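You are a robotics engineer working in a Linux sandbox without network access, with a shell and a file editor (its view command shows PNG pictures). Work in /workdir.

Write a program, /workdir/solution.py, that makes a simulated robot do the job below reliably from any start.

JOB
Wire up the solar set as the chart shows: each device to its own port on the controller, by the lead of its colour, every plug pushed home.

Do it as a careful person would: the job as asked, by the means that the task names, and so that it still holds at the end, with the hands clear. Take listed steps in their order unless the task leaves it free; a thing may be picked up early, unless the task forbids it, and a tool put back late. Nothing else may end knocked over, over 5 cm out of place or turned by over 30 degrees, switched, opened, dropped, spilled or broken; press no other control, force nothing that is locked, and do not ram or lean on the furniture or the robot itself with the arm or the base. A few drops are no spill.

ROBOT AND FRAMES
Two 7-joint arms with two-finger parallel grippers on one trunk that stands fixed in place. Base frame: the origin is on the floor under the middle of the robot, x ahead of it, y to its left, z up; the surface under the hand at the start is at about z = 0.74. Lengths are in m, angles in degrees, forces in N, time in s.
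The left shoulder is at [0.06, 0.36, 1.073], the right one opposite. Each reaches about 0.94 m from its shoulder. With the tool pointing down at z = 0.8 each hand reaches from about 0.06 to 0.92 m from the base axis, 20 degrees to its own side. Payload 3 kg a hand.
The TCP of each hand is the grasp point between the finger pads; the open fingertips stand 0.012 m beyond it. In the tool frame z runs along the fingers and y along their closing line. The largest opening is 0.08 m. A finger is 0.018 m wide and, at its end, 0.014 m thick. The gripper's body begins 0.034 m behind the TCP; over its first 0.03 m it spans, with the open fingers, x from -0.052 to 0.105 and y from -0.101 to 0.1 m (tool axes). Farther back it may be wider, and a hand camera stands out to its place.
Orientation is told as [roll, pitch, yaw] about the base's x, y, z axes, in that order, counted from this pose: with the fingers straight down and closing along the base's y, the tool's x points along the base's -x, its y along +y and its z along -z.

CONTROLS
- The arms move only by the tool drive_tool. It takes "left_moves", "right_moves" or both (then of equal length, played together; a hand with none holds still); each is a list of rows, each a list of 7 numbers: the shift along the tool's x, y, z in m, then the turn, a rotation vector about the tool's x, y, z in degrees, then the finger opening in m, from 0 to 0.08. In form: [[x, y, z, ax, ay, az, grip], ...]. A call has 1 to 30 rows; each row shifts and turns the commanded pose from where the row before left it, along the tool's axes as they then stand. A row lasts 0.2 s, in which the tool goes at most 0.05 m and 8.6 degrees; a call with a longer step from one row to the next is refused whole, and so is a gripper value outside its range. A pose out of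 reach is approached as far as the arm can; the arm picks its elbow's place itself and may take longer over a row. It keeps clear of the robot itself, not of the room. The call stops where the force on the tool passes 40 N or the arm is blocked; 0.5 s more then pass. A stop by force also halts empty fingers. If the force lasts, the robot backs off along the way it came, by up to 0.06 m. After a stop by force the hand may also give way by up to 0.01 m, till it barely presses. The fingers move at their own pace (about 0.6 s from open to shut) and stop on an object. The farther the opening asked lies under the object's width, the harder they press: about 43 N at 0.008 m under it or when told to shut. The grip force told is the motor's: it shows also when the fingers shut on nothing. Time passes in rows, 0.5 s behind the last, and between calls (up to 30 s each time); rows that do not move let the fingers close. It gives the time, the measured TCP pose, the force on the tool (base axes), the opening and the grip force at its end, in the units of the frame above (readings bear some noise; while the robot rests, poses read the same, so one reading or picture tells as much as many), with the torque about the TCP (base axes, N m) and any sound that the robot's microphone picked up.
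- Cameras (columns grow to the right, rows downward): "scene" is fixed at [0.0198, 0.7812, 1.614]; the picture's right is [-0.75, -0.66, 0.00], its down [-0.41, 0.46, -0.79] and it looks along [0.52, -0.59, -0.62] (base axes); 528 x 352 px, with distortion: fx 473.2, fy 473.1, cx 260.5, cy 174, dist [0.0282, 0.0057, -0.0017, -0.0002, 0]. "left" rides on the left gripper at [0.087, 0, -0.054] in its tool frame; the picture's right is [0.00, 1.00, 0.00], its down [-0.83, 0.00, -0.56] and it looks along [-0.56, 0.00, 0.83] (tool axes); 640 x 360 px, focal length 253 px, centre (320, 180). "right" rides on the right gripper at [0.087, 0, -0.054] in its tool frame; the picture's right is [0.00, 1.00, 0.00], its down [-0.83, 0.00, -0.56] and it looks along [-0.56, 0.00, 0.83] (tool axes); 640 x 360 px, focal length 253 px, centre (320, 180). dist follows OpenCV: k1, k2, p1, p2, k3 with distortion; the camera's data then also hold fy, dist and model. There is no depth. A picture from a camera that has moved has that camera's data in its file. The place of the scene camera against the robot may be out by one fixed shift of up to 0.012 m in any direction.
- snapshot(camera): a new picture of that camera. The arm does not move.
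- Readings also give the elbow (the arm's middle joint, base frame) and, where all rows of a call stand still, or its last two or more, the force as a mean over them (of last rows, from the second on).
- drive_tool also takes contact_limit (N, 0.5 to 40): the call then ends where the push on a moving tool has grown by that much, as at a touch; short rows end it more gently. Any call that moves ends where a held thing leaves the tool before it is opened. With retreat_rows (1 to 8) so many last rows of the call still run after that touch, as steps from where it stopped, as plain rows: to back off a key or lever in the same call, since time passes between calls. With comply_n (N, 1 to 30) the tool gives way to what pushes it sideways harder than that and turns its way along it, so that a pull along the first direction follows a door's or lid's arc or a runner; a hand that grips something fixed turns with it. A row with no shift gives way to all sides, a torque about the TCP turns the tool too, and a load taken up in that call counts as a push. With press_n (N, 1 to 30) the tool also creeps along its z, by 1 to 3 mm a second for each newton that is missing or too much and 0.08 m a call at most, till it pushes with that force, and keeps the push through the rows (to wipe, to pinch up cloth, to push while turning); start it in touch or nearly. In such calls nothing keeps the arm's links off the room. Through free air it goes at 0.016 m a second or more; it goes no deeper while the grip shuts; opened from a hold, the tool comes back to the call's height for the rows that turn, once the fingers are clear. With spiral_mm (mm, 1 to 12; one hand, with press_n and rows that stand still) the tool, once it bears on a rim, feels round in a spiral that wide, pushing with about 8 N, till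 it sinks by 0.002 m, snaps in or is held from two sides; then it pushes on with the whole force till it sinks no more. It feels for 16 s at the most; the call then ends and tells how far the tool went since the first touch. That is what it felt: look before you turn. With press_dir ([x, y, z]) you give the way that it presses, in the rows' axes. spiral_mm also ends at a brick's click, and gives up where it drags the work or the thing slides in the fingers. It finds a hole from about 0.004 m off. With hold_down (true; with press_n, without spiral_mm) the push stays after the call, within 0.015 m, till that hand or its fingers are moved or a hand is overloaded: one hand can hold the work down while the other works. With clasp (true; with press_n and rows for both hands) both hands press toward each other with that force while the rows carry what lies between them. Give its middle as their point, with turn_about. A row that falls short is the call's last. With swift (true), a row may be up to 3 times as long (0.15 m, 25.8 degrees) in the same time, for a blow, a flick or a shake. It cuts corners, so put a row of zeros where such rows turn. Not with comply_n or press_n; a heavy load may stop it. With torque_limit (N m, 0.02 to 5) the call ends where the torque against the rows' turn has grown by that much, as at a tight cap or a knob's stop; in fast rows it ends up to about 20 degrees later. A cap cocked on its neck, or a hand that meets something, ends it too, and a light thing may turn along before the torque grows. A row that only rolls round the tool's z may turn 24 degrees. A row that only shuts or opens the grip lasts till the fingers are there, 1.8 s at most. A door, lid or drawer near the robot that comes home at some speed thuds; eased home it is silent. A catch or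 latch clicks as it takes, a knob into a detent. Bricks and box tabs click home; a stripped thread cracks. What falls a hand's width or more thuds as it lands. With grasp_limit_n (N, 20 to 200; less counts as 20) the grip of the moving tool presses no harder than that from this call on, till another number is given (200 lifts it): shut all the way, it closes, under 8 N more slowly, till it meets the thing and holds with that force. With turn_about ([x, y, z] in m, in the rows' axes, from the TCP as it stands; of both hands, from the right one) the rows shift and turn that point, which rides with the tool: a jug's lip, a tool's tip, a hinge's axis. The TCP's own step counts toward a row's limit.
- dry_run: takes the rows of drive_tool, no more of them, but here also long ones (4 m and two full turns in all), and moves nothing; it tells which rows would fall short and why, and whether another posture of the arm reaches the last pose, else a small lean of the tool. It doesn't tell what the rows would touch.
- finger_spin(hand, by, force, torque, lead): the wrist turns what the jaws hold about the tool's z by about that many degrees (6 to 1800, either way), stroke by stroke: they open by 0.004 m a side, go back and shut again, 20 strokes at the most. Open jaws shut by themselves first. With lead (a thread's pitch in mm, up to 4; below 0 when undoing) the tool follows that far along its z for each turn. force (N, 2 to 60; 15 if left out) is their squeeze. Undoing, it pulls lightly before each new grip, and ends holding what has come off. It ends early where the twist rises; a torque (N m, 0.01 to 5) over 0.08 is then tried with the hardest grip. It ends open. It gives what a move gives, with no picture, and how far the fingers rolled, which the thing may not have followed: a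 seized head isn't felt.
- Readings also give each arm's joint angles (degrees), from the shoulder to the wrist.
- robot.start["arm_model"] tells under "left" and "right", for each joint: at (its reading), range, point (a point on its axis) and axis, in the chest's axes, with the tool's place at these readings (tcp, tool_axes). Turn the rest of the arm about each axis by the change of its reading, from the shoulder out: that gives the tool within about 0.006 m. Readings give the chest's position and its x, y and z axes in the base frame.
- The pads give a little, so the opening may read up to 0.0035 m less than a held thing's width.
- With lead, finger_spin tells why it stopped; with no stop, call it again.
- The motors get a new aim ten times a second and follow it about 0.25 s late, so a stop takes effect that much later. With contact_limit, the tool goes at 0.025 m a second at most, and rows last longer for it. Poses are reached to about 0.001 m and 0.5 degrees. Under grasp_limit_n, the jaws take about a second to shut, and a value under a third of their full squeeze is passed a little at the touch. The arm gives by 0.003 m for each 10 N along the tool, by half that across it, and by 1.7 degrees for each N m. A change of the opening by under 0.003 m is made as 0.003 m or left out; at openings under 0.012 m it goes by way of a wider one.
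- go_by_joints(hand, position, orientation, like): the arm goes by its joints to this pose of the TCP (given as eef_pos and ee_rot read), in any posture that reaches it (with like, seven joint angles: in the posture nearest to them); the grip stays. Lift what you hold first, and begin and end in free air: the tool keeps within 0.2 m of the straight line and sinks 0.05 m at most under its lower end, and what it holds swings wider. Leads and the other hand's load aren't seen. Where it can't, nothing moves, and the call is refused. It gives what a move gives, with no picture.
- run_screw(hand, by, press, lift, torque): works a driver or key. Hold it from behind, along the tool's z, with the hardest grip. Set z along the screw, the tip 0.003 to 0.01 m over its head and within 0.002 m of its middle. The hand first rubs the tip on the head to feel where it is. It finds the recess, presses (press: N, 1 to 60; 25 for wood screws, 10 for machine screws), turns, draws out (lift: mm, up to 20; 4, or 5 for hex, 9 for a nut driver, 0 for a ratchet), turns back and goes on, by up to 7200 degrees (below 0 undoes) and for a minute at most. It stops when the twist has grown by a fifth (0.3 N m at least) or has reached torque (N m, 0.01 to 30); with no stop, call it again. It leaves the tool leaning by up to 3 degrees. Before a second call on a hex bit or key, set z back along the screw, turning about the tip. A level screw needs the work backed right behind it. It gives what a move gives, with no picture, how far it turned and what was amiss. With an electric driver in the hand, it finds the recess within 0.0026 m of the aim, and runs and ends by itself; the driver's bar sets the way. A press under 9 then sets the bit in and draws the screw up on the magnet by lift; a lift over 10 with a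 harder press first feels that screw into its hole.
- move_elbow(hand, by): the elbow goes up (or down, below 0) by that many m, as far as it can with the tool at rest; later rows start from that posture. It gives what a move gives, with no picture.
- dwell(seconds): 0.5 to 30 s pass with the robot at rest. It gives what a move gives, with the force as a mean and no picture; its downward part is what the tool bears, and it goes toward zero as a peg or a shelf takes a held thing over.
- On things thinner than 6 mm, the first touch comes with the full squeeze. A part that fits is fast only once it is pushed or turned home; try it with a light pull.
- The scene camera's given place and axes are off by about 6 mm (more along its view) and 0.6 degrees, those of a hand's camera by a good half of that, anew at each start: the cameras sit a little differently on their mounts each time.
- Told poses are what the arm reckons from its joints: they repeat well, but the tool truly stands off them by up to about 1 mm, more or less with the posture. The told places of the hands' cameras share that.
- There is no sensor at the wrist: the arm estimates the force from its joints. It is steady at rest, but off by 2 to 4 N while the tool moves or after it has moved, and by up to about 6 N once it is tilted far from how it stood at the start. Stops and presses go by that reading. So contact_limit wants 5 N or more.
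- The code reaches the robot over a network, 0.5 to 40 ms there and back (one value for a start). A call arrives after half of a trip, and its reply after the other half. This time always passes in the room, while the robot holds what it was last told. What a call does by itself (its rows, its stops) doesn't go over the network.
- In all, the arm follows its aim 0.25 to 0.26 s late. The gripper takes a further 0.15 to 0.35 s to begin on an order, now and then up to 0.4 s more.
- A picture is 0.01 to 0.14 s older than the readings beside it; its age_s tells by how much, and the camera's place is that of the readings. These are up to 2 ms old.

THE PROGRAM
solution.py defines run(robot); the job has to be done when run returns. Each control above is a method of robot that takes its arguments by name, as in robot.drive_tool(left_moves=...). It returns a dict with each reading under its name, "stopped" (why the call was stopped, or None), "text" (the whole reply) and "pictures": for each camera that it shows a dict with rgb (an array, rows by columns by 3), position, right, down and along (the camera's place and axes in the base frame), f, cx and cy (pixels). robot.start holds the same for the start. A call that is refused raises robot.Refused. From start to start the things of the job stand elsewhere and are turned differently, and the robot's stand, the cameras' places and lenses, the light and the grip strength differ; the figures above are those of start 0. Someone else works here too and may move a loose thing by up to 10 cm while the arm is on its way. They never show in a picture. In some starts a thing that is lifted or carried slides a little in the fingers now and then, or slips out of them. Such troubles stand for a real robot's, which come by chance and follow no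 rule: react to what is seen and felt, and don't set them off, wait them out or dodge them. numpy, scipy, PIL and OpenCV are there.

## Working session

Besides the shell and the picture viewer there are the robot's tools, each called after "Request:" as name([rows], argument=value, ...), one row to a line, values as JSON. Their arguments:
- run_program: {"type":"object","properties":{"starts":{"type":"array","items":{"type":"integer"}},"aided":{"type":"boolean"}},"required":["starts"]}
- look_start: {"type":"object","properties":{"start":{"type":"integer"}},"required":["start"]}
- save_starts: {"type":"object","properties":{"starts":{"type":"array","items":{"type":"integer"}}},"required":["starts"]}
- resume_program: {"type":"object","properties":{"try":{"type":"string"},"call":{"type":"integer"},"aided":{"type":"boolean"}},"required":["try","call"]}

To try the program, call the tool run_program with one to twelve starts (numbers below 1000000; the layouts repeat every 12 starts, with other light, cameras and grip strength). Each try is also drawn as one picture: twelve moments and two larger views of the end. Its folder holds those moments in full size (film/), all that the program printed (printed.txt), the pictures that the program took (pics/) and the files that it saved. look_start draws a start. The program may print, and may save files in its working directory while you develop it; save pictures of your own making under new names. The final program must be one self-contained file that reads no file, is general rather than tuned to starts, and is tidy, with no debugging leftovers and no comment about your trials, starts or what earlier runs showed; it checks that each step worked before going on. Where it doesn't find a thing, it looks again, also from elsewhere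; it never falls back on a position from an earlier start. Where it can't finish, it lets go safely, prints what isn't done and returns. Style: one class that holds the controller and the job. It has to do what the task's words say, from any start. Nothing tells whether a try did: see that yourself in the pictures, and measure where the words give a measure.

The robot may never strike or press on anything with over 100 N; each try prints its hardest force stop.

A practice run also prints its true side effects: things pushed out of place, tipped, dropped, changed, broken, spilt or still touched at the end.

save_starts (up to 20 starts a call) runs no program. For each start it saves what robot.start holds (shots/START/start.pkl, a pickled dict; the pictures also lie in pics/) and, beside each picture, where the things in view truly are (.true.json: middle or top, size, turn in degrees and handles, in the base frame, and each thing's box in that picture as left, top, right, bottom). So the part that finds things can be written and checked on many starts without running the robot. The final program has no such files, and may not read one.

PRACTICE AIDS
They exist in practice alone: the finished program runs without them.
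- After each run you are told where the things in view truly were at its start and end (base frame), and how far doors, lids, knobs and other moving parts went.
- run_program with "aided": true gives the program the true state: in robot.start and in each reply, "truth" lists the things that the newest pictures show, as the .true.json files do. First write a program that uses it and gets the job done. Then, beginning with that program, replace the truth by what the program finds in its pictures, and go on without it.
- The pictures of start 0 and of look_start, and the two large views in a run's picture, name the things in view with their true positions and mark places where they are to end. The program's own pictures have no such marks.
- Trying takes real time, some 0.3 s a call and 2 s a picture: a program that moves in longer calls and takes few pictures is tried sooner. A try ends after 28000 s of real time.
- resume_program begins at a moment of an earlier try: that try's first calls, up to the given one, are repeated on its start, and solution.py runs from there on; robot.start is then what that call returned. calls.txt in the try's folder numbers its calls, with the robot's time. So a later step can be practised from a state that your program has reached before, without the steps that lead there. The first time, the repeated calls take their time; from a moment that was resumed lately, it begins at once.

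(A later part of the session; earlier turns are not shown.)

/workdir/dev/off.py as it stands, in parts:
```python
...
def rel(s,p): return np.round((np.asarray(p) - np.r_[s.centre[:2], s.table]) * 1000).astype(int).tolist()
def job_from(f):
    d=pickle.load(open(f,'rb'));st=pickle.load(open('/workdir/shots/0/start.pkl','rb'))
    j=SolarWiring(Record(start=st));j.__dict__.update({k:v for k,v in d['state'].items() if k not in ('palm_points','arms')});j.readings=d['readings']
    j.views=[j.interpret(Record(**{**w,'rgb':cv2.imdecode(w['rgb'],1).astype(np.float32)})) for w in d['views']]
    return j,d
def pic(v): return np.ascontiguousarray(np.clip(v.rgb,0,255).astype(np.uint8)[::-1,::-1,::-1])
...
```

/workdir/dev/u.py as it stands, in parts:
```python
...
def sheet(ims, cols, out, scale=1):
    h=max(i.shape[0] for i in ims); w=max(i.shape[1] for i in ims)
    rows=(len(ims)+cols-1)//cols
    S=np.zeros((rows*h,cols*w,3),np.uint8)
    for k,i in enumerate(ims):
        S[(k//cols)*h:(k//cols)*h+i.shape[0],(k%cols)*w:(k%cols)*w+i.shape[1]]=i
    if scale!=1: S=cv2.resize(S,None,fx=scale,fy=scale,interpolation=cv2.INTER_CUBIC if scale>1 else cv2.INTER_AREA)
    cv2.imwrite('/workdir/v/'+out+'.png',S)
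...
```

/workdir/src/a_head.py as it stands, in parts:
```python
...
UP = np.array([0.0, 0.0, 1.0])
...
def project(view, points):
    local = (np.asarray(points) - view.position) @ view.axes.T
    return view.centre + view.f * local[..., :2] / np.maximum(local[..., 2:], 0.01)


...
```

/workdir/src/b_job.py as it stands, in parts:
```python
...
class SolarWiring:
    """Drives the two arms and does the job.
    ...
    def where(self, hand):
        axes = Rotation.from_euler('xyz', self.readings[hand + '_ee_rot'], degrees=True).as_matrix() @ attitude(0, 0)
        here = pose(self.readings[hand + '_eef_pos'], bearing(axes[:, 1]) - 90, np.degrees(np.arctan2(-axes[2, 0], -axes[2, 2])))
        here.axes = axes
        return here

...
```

Request:
run_program(starts=[6], aided=true)

```text
start 6: the program ran to its end; ended at 133 s after 76 calls; force stops 1, the hardest at 40 N; side effects: none; picture: runs/012_start6/film.png
truly, at the start (base frame, m): red lead middle [0.428, 0.055, 0.737]; red plug middle [0.496, -0.078, 0.747], turned -107.0 degrees; red plug middle [0.532, -0.052, 0.747], turned -148.0 degrees; yellow lead middle [0.552, -0.359, 0.743]; yellow plug middle [0.472, -0.24, 0.747], turned 133.0 degrees; yellow plug middle [0.507, -0.213, 0.747], turned 118.0 degrees; blue lead middle [0.679, 0.235, 0.743]; blue plug middle [0.642, 0.089, 0.747], turned 71.0 degrees; blue plug middle [0.686, 0.084, 0.747], turned 60.0 degrees; white lead middle [0.633, -0.501, 0.743]; white plug middle [0.606, -0.353, 0.747], turned 91.0 degrees; white plug middle [0.65, -0.352, 0.747], turned 92.0 degrees; green lead middle [0.453, 0.18, 0.742]; green plug middle [0.506, 0.04, 0.747], turned -166.0 degrees; green plug middle [0.544, 0.062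, 0.747], turned -164.0 degrees; lingonberry tartlet middle [0.625, 0.38, 0.752], turned -43.0 degrees
truly, at the end (base frame, m): red lead middle [0.428, 0.055, 0.737]; red plug middle [0.496, -0.078, 0.747], turned -107.0 degrees; red plug middle [0.532, -0.052, 0.747], turned -148.0 degrees; yellow lead middle [0.543, -0.358, 0.743]; yellow plug middle [0.472, -0.24, 0.747], turned -118.0 degrees; yellow plug middle [0.518, -0.201, 0.747], turned 91.0 degrees; blue lead middle [0.673, 0.233, 0.743]; blue plug middle [0.607, 0.091, 0.747], turned 55.0 degrees; blue plug middle [0.686, 0.084, 0.747], turned -69.0 degrees; white lead middle [0.633, -0.499, 0.743]; white plug middle [0.568, -0.355, 0.747], turned -157.0 degrees; white plug middle [0.678, -0.35, 0.747], turned 71.0 degrees; green lead middle [0.453, 0.18, 0.742]; green plug middle [0.506, 0.04, 0.747], turned -166.0 degrees; green plug middle [0.544, 0.062, 0.747], turned -164.0 degrees; bilberry tartlet middle [0.545, 0.45, 0.752], turned -90.0 degrees
0.64 45 True [-0.1  0.6 -1.1] 0.2 [ 78.  41. -55. 130. -16. -14.  59.] None
0.62 45 True [ 0.  -0.2  0.4] 0.2 [ 83.  40. -58. 133. -14. -15.  59.] None
0.6 45 True [-0.3 -0.7  0.3] -0.4 [ 87.  39. -60. 137. -14. -16.  59.] None
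0.6 48 True [ 0.2  0.4 -0.4] 0.3 [ 90.  44. -62. 137. -10. -19.  60.] None
0.6 51 True [0.2 0.1 0.4] -0.2 [ 92.  47. -63. 138.  -8. -21.  61.] None
0.58 52 True [-0.1 -0.1  0.5] 0.1 [ 96.  49. -65. 141.  -5. -23.  62.] None
0.64 45 True [ 0.2 -0.7  0.1] 0.2 [ 75.  38. -46. 130.  15. -14.  29.] None
0.62 45 True [-0.6 -0.3 -0.3] -0.3 [ 79.  37. -48. 133.  16. -14.  29.] None
0.6 45 True [0.  0.1 0.3] 0.1 [ 83.  37. -50. 136.  18. -16.  29.] None
0.6 48 True [0.3 0.3 0.5] -0.1 [ 84.  39. -50. 137.  20. -19.  30.] None
0.6 51 True [-0.3  0.1 -0.6] 0.3 [ 85.  42. -50. 137.  21. -23.  31.] None
0.58 52 True [ 0.3 -0.2  0.8] -0.2 [ 89.  41. -52. 140.  24. -24.  31.] None
0.64 45 True [ 0.1 -0.3  0.3] 0.1 [ 70.  37. -36. 126.  47. -15.  -2.] None
0.62 45 True [-1.3 -0.1 -0.1] -0.3 [ 74.  35. -37. 129.  48. -16.  -2.] None
0.6 45 True [ 0.6  0.1 -0.3] 0.1 [ 74.  34. -35. 132.  49. -18.  -2.] None
0.6 48 True [ 0.4 -0.4  0.3] 0.0 [ 73.  34. -33. 132.  48. -23.  -1.] None
0.6 51 True [-0.2  0.3 -0.1] -0.1 [ 72.  36. -32. 132.  47. -27.   0.] None
0.58 52 True [0.3 0.1 0.4] 0.2 [ 74.  34. -31. 136.  48. -30.   2.] None
white [ 0.606 -0.353  0.747] touch 0.0004 moved [-0.0488 -0.0004 -0.0003] [5.2, 0.1, 5.6] None
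    [([0.568, -0.355, 0.747], 93.0), ([0.65, -0.352, 0.747], -81.0)]
white [ 0.65  -0.352  0.747] touch 0.0004 moved [ 0.0387  0.0005 -0.0003] [-4.0, -0.6, 8.6] None
    [([0.568, -0.355, 0.747], 29.0), ([0.678, -0.35, 0.747], 71.0)]
yellow [ 0.507 -0.213  0.747] touch 0.0004 moved [0.0147 0.0192 0.0001] [0.8, -0.6, 0.8] stopped in row 8 (right hand): the force on the tool passed its limit at 40 N (the readings are from after the stop); the commanded pose is now the measured one
    [([0.472, -0.24, 0.747], -118.0), ([0.518, -0.201, 0.747], 91.0)]
blue [0.642 0.089 0.747] touch 0.0007 moved [-0.05   -0.0004 -0.0008] [3.2, 0.5, 4.3] None
    [([0.607, 0.091, 0.747], 55.0), ([0.686, 0.084, 0.747], -69.0)]
```

```bash
cd /workdir/dev && python3 - <<'EOF'
from off import *
ims=[]
for run,n,c in (('011_start8',376,'green'),('011_start1',623,'white')):
    j,d=job_from(glob.glob(f'/workdir/runs/{run}/k{n:04d}*')[0])
    T=[np.array(t['centre']) for t in d['truth'] if t['name']==c+' plug'];print([rel(j,t) for t in T])
    for v in j.views:
        im=pic(v)
        for t in T:
            u=project(v,t);cv2.circle(im,(639-int(u[0]),359-int(u[1])),16,(255,0,255),1)
        ims.append(im)
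sheet(ims,4,'a',0.75)
EOF
```

```text
[[0, -89, 52], [127, 60, 21]]
[[0, -46, 53], [54, -184, 7]]
```

View /workdir/v/a.png

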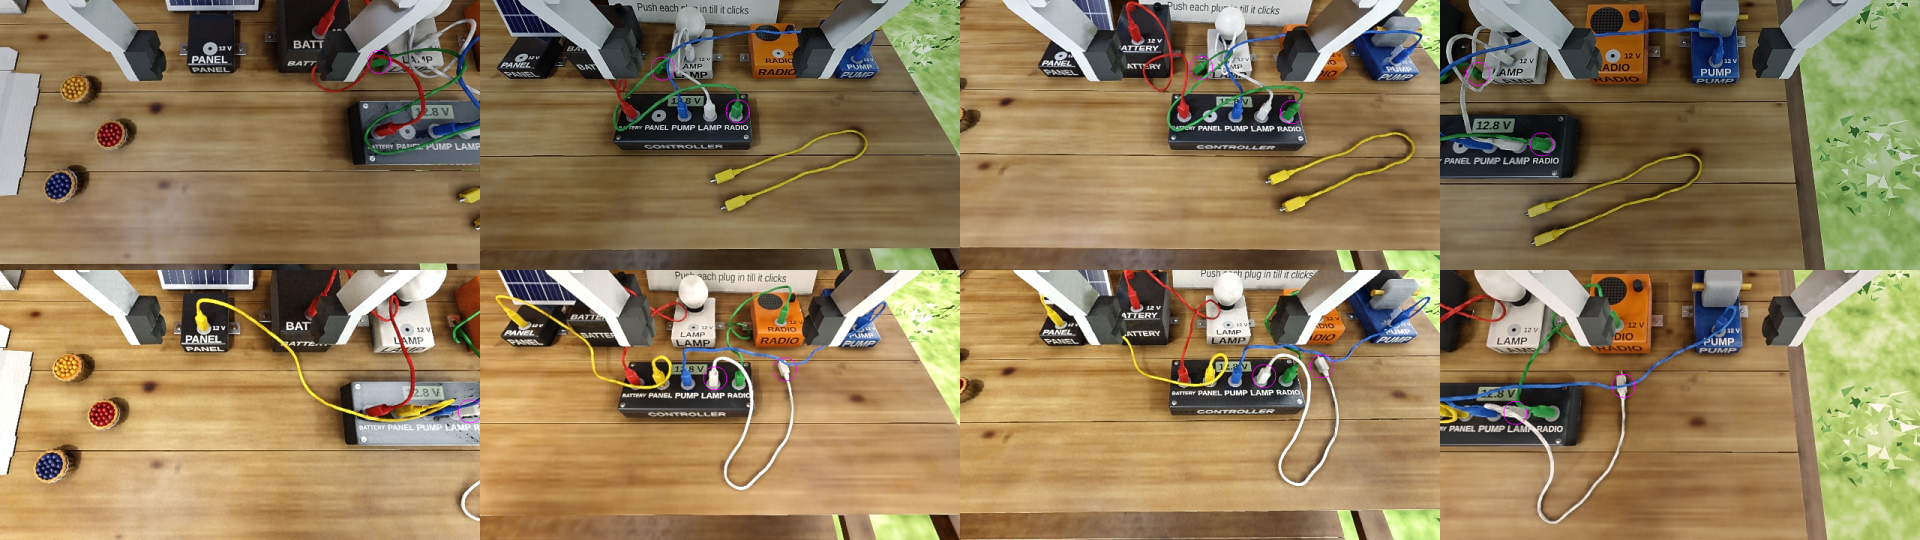

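```bash
cd /workdir && cat src/a_head.py src/b_job.py > solution.py && cat >> solution.py <<'EOF'
def run(robot):
    r = robot.start; h = 'left' if r['left_opening'] < 0.02 else 'right'
    j = SolarWiring.__new__(SolarWiring); j.robot = robot; j.readings = r; j.opening = {h: 0.0}
    def show(tag):
        s = robot.snapshot(camera=h); w = j.where(h)
        t = min((t for t in s['truth'] if 'plug' in t['name']), key=lambda t: np.linalg.norm(t['centre'] - w.position))
        print(tag, w.position, round(w.yaw, 1), round(w.tilt, 1), j.readings[h + '_wrist_force'], t['centre'], 'tilt', t['tilt'], 'yaw', t['yaw'], 'snap' in j.readings['text'].partition('heard')[2], j.readings['stopped'])
        cv2.imwrite(tag + '.png', cv2.resize(s['pictures'][h]['rgb'][::-1, ::-1, ::-1][20:240, 220:420], None, fx=2, fy=2))
    show('a')
    down = -UP @ j.where(h).axes
    j.readings = robot.drive_tool(**{h + '_moves': [[0.0] * 7] * 8}, press_n=28, press_dir=down.tolist()); show('b')
    if 'snap' in j.readings['text'].partition('heard')[2]: return
    tip = (np.array([-0.003, 0, 0.013]) + 0.02 * down).tolist()
    rows = [[0, 0, 0, 0, a, 0, 0] for a in [2] * 4 + [-2] * 8 + [2] * 4]
    j.readings = robot.drive_tool(**{h + '_moves': rows}, press_n=28, press_dir=down.tolist(), turn_about=tip); show('c')
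EOF
```

```text
(no output)
```

Request:
resume_program(try="011_start5", call=123, aided=true)

```text
start 5: the program ran to its end; ended at 244 s after 3 calls; force stops 0; side effects: white lead b is still touched; picture: runs/013_start5/film.png
truly, at the start (base frame, m): red lead middle [0.604, 0.085, 0.743]; red plug middle [0.524, -0.043, 0.747], turned 82.0 degrees; red plug middle [0.568, -0.04, 0.747], turned 109.0 degrees; yellow lead middle [0.532, -0.38, 0.743]; yellow plug middle [0.533, -0.23, 0.747], turned 82.0 degrees; yellow plug middle [0.576, -0.237, 0.747], turned 68.0 degrees; blue lead middle [0.69, 0.249, 0.743]; blue plug middle [0.64, 0.107, 0.747], turned 86.0 degrees; blue plug middle [0.683, 0.099, 0.747], turned 55.0 degrees; white lead middle [0.696, -0.446, 0.743]; white plug middle [0.706, -0.297, 0.747], turned 76.0 degrees; white plug middle [0.749, -0.306, 0.747], turned 81.0 degrees; green lead middle [0.58, 0.242, 0.743]; green plug middle [0.527, 0.103, 0.747], turned 75.0 degrees; green plug middle [0.569, 0.093, 0.747], turned 87.0 degrees; lingonberry tartlet middle [0.675, 0.38, 0.752], turned -43.0 degrees
truly, at the end (base frame, m): red lead middle [0.604, 0.085, 0.743]; red plug middle [0.524, -0.043, 0.747], turned 82.0 degrees; red plug middle [0.568, -0.04, 0.747], turned 109.0 degrees; yellow lead middle [0.532, -0.38, 0.743]; yellow plug middle [0.533, -0.23, 0.747], turned 82.0 degrees; yellow plug middle [0.576, -0.237, 0.747], turned 69.0 degrees; blue lead middle [0.69, 0.249, 0.743]; blue plug middle [0.64, 0.107, 0.747], turned 86.0 degrees; blue plug middle [0.683, 0.099, 0.747], turned 55.0 degrees; white lead middle [0.774, -0.246, 0.823]; white plug middle [0.675, -0.174, 0.792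], turned -40.0 degrees; white plug middle [0.82, -0.13, 0.784], turned -63.0 degrees; green lead middle [0.58, 0.242, 0.743]; green plug middle [0.527, 0.103, 0.747], turned 75.0 degrees; green plug middle [0.569, 0.093, 0.747], turned 87.0 degrees; wiring chart middle [1.062, -0.117, 0.873], turned -90.0 degrees
a [ 0.8159 -0.1212  0.801 ] -62.2 45.5 [0.0, -1.4, 9.2] [0.82, -0.13, 0.789] tilt 1 yaw -63.0 False None
b [ 0.8161 -0.1208  0.7963] -62.4 45.8 [-9.5, -6.3, 28.1] [0.82, -0.13, 0.784] tilt 1 yaw -63.0 True None
```

Request:
resume_program(try="011_start6", call=123, aided=true)

```text
start 6: the program ran to its end; ended at 246 s after 5 calls; force stops 1, the hardest at 40 N; side effects: white lead a is still touched; white lead is still touched; picture: runs/014_start6/film.png
truly, at the start (base frame, m): red lead middle [0.428, 0.055, 0.737]; red plug middle [0.496, -0.078, 0.747], turned -107.0 degrees; red plug middle [0.532, -0.052, 0.747], turned -148.0 degrees; yellow lead middle [0.552, -0.359, 0.743]; yellow plug middle [0.472, -0.24, 0.747], turned 133.0 degrees; yellow plug middle [0.507, -0.213, 0.747], turned 118.0 degrees; blue lead middle [0.679, 0.235, 0.743]; blue plug middle [0.642, 0.089, 0.747], turned 71.0 degrees; blue plug middle [0.686, 0.084, 0.747], turned 60.0 degrees; white lead middle [0.633, -0.501, 0.743]; white plug middle [0.606, -0.353, 0.747], turned 91.0 degrees; white plug middle [0.65, -0.352, 0.747], turned 92.0 degrees; green lead middle [0.453, 0.18, 0.742]; green plug middle [0.506, 0.04, 0.747], turned -166.0 degrees; green plug middle [0.544, 0.062, 0.747], turned -164.0 degrees; lingonberry tartlet middle [0.625, 0.38, 0.752], turned -43.0 degrees
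truly, at the end (base frame, m): red lead middle [0.428, 0.055, 0.737]; red plug middle [0.496, -0.078, 0.747], turned -107.0 degrees; red plug middle [0.532, -0.052, 0.747], turned -148.0 degrees; yellow lead middle [0.552, -0.359, 0.743]; yellow plug middle [0.472, -0.24, 0.747], turned 133.0 degrees; yellow plug middle [0.507, -0.213, 0.747], turned 95.0 degrees; blue lead middle [0.679, 0.235, 0.743]; blue plug middle [0.642, 0.089, 0.747], turned 71.0 degrees; blue plug middle [0.686, 0.084, 0.747], turned 60.0 degrees; white lead middle [0.772, -0.148, 0.82]; white plug middle [0.769, -0.131, 0.785], turned 60.0 degrees; white plug middle [0.625, -0.174, 0.792], turned -40.0 degrees; green lead middle [0.453, 0.18, 0.742]; green plug middle [0.506, 0.04, 0.747], turned -166.0 degrees; green plug middle [0.544, 0.062, 0.747], turned -164.0 degrees; wiring chart middle [1.015, -0.06, 0.873], turned -93.0 degrees
a [ 0.7649 -0.1394  0.7893] 59.8 51.1 [1.3, 0.7, 1.4] [0.769, -0.132, 0.786] tilt 6 yaw 59.0 False stopped in row 8 (right hand): it sank and bears again, or is held from two sides; the commanded pose is now the measured one
b [ 0.7649 -0.1394  0.7892] 60.1 51.5 [-8.7, -1.0, 27.3] [0.769, -0.132, 0.786] tilt 6 yaw 59.0 False None
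c [ 0.7654 -0.1388  0.7869] 60.0 53.0 [0.6, 0.2, 2.5] [0.769, -0.131, 0.785] tilt 5 yaw 60.0 True stopped in row 11 (right hand): the force on the tool passed its limit at 40 N (the readings are from after the stop); the commanded pose is now the measured one
```

Request:
resume_program(try="011_start4", call=188, aided=true)

```text
start 4: the program ran to its end; ended at 424 s after 3 calls; force stops 0; side effects: green lead a is still touched; white lead is still touched; picture: runs/015_start4/film.png
truly, at the start (base frame, m): red lead middle [0.538, 0.17, 0.743]; red plug middle [0.467, 0.046, 0.747], turned 72.0 degrees; red plug middle [0.507, 0.064, 0.747], turned -134.0 degrees; yellow lead middle [0.559, -0.223, 0.743]; yellow plug middle [0.493, -0.088, 0.747], turned 108.0 degrees; yellow plug middle [0.535, -0.075, 0.747], turned 95.0 degrees; blue lead middle [0.663, 0.296, 0.743]; blue plug middle [0.636, 0.149, 0.747], turned 75.0 degrees; blue plug middle [0.68, 0.147, 0.747], turned 64.0 degrees; white lead middle [0.684, -0.369, 0.743]; white plug middle [0.647, -0.229, 0.747], turned 115.0 degrees; white plug middle [0.689, -0.216, 0.747], turned 101.0 degrees; green lead middle [0.457, 0.295, 0.743]; green plug middle [0.459, 0.145, 0.747], turned 101.0 degrees; green plug middle [0.503, 0.153, 0.747], turned 138.0 degrees; lingonberry tartlet middle [0.625, 0.48, 0.752], turned -43.0 degrees
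truly, at the end (base frame, m): red lead middle [0.538, 0.17, 0.743]; yellow lead middle [0.559, -0.223, 0.743]; yellow plug middle [0.493, -0.088, 0.747], turned 106.0 degrees; yellow plug middle [0.535, -0.075, 0.747], turned 98.0 degrees; blue lead middle [0.663, 0.296, 0.743]; white lead middle [0.699, -0.115, 0.788]; white plug middle [0.625, -0.074, 0.792], turned -27.0 degrees; white plug middle [0.77, -0.03, 0.784], turned 62.0 degrees; green lead middle [0.611, 0.068, 0.796]; green plug middle [0.626, -0.117, 0.793], turned -149.0 degrees; wiring chart middle [1.008, 0.016, 0.873], turned -88.0 degrees
a [ 0.6188 -0.122   0.8046] 30.5 47.4 [0.9, -0.2, -0.7] [0.627, -0.117, 0.796] tilt 5 yaw -149.0 False stopped in row 8 (left hand): it sank and bears again, or is held from two sides; the commanded pose is now the measured one
b [ 0.618  -0.1224  0.8008] 30.9 48.1 [-10.0, 10.0, 28.3] [0.626, -0.117, 0.793] tilt 4 yaw -149.0 True None
```

Request:
resume_program(try="011_start3", call=264, aided=true)

```text
start 3: the program ran to its end; ended at 607 s after 5 calls; force stops 0; side effects: green lead b is still touched; picture: runs/016_start3/film.png
truly, at the start (base frame, m): red lead middle [0.688, 0.279, 0.743]; red plug middle [0.623, 0.141, 0.747], turned 72.0 degrees; red plug middle [0.666, 0.135, 0.747], turned -107.0 degrees; yellow lead middle [0.547, -0.308, 0.743]; yellow plug middle [0.515, -0.162, 0.747], turned 95.0 degrees; yellow plug middle [0.559, -0.159, 0.747], turned 81.0 degrees; blue lead middle [0.738, 0.31, 0.744]; blue plug middle [0.71, 0.162, 0.747], turned -18.0 degrees; blue plug middle [0.753, 0.162, 0.747], turned 11.0 degrees; white lead middle [0.632, -0.344, 0.743]; white plug middle [0.653, -0.195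, 0.747], turned 71.0 degrees; white plug middle [0.695, -0.208, 0.747], turned 77.0 degrees; green lead middle [0.539, 0.266, 0.743]; green plug middle [0.528, 0.117, 0.747], turned 92.0 degrees; green plug middle [0.572, 0.12, 0.747], turned 97.0 degrees; lingonberry tartlet middle [0.675, 0.48, 0.752], turned -43.0 degrees
truly, at the end (base frame, m): red lead middle [0.688, 0.279, 0.743]; red plug middle [0.623, 0.141, 0.747], turned 146.0 degrees; red plug middle [0.666, 0.135, 0.747], turned -126.0 degrees; yellow lead middle [0.547, -0.308, 0.743]; yellow plug middle [0.515, -0.162, 0.747], turned 95.0 degrees; yellow plug middle [0.559, -0.159, 0.747], turned 81.0 degrees; blue lead middle [0.738, 0.31, 0.744]; blue plug middle [0.71, 0.162, 0.747], turned -18.0 degrees; blue plug middle [0.753, 0.162, 0.747], turned 11.0 degrees; white lead middle [0.804, -0.075, 0.791]; white plug middle [0.82, -0.03, 0.784], turned 151.0 degrees; white plug middle [0.676, -0.074, 0.793], turned -19.0 degrees; green lead middle [0.8, -0.131, 0.816]; green plug middle [0.675, -0.118, 0.793], turned 180.0 degrees; green plug middle [0.82, -0.21, 0.798], turned 41.0 degrees; wiring chart middle [1.07, -0.03, 0.873], turned -93.0 degrees
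a [ 0.8095 -0.2194  0.8123] 40.9 52.6 [4.4, 1.7, 3.3] [0.818, -0.212, 0.801] tilt 6 yaw 41.0 False stopped in row 8 (right hand): it sank and bears again, or is held from two sides; the commanded pose is now the measured one
b [ 0.8093 -0.2196  0.8121] 41.1 53.4 [-3.7, 1.1, 27.8] [0.818, -0.212, 0.801] tilt 7 yaw 41.0 False None
c [ 0.8122 -0.2172  0.808 ] 41.3 54.0 [-2.8, 2.4, 27.8] [0.82, -0.21, 0.798] tilt 0 yaw 41.0 True None
```

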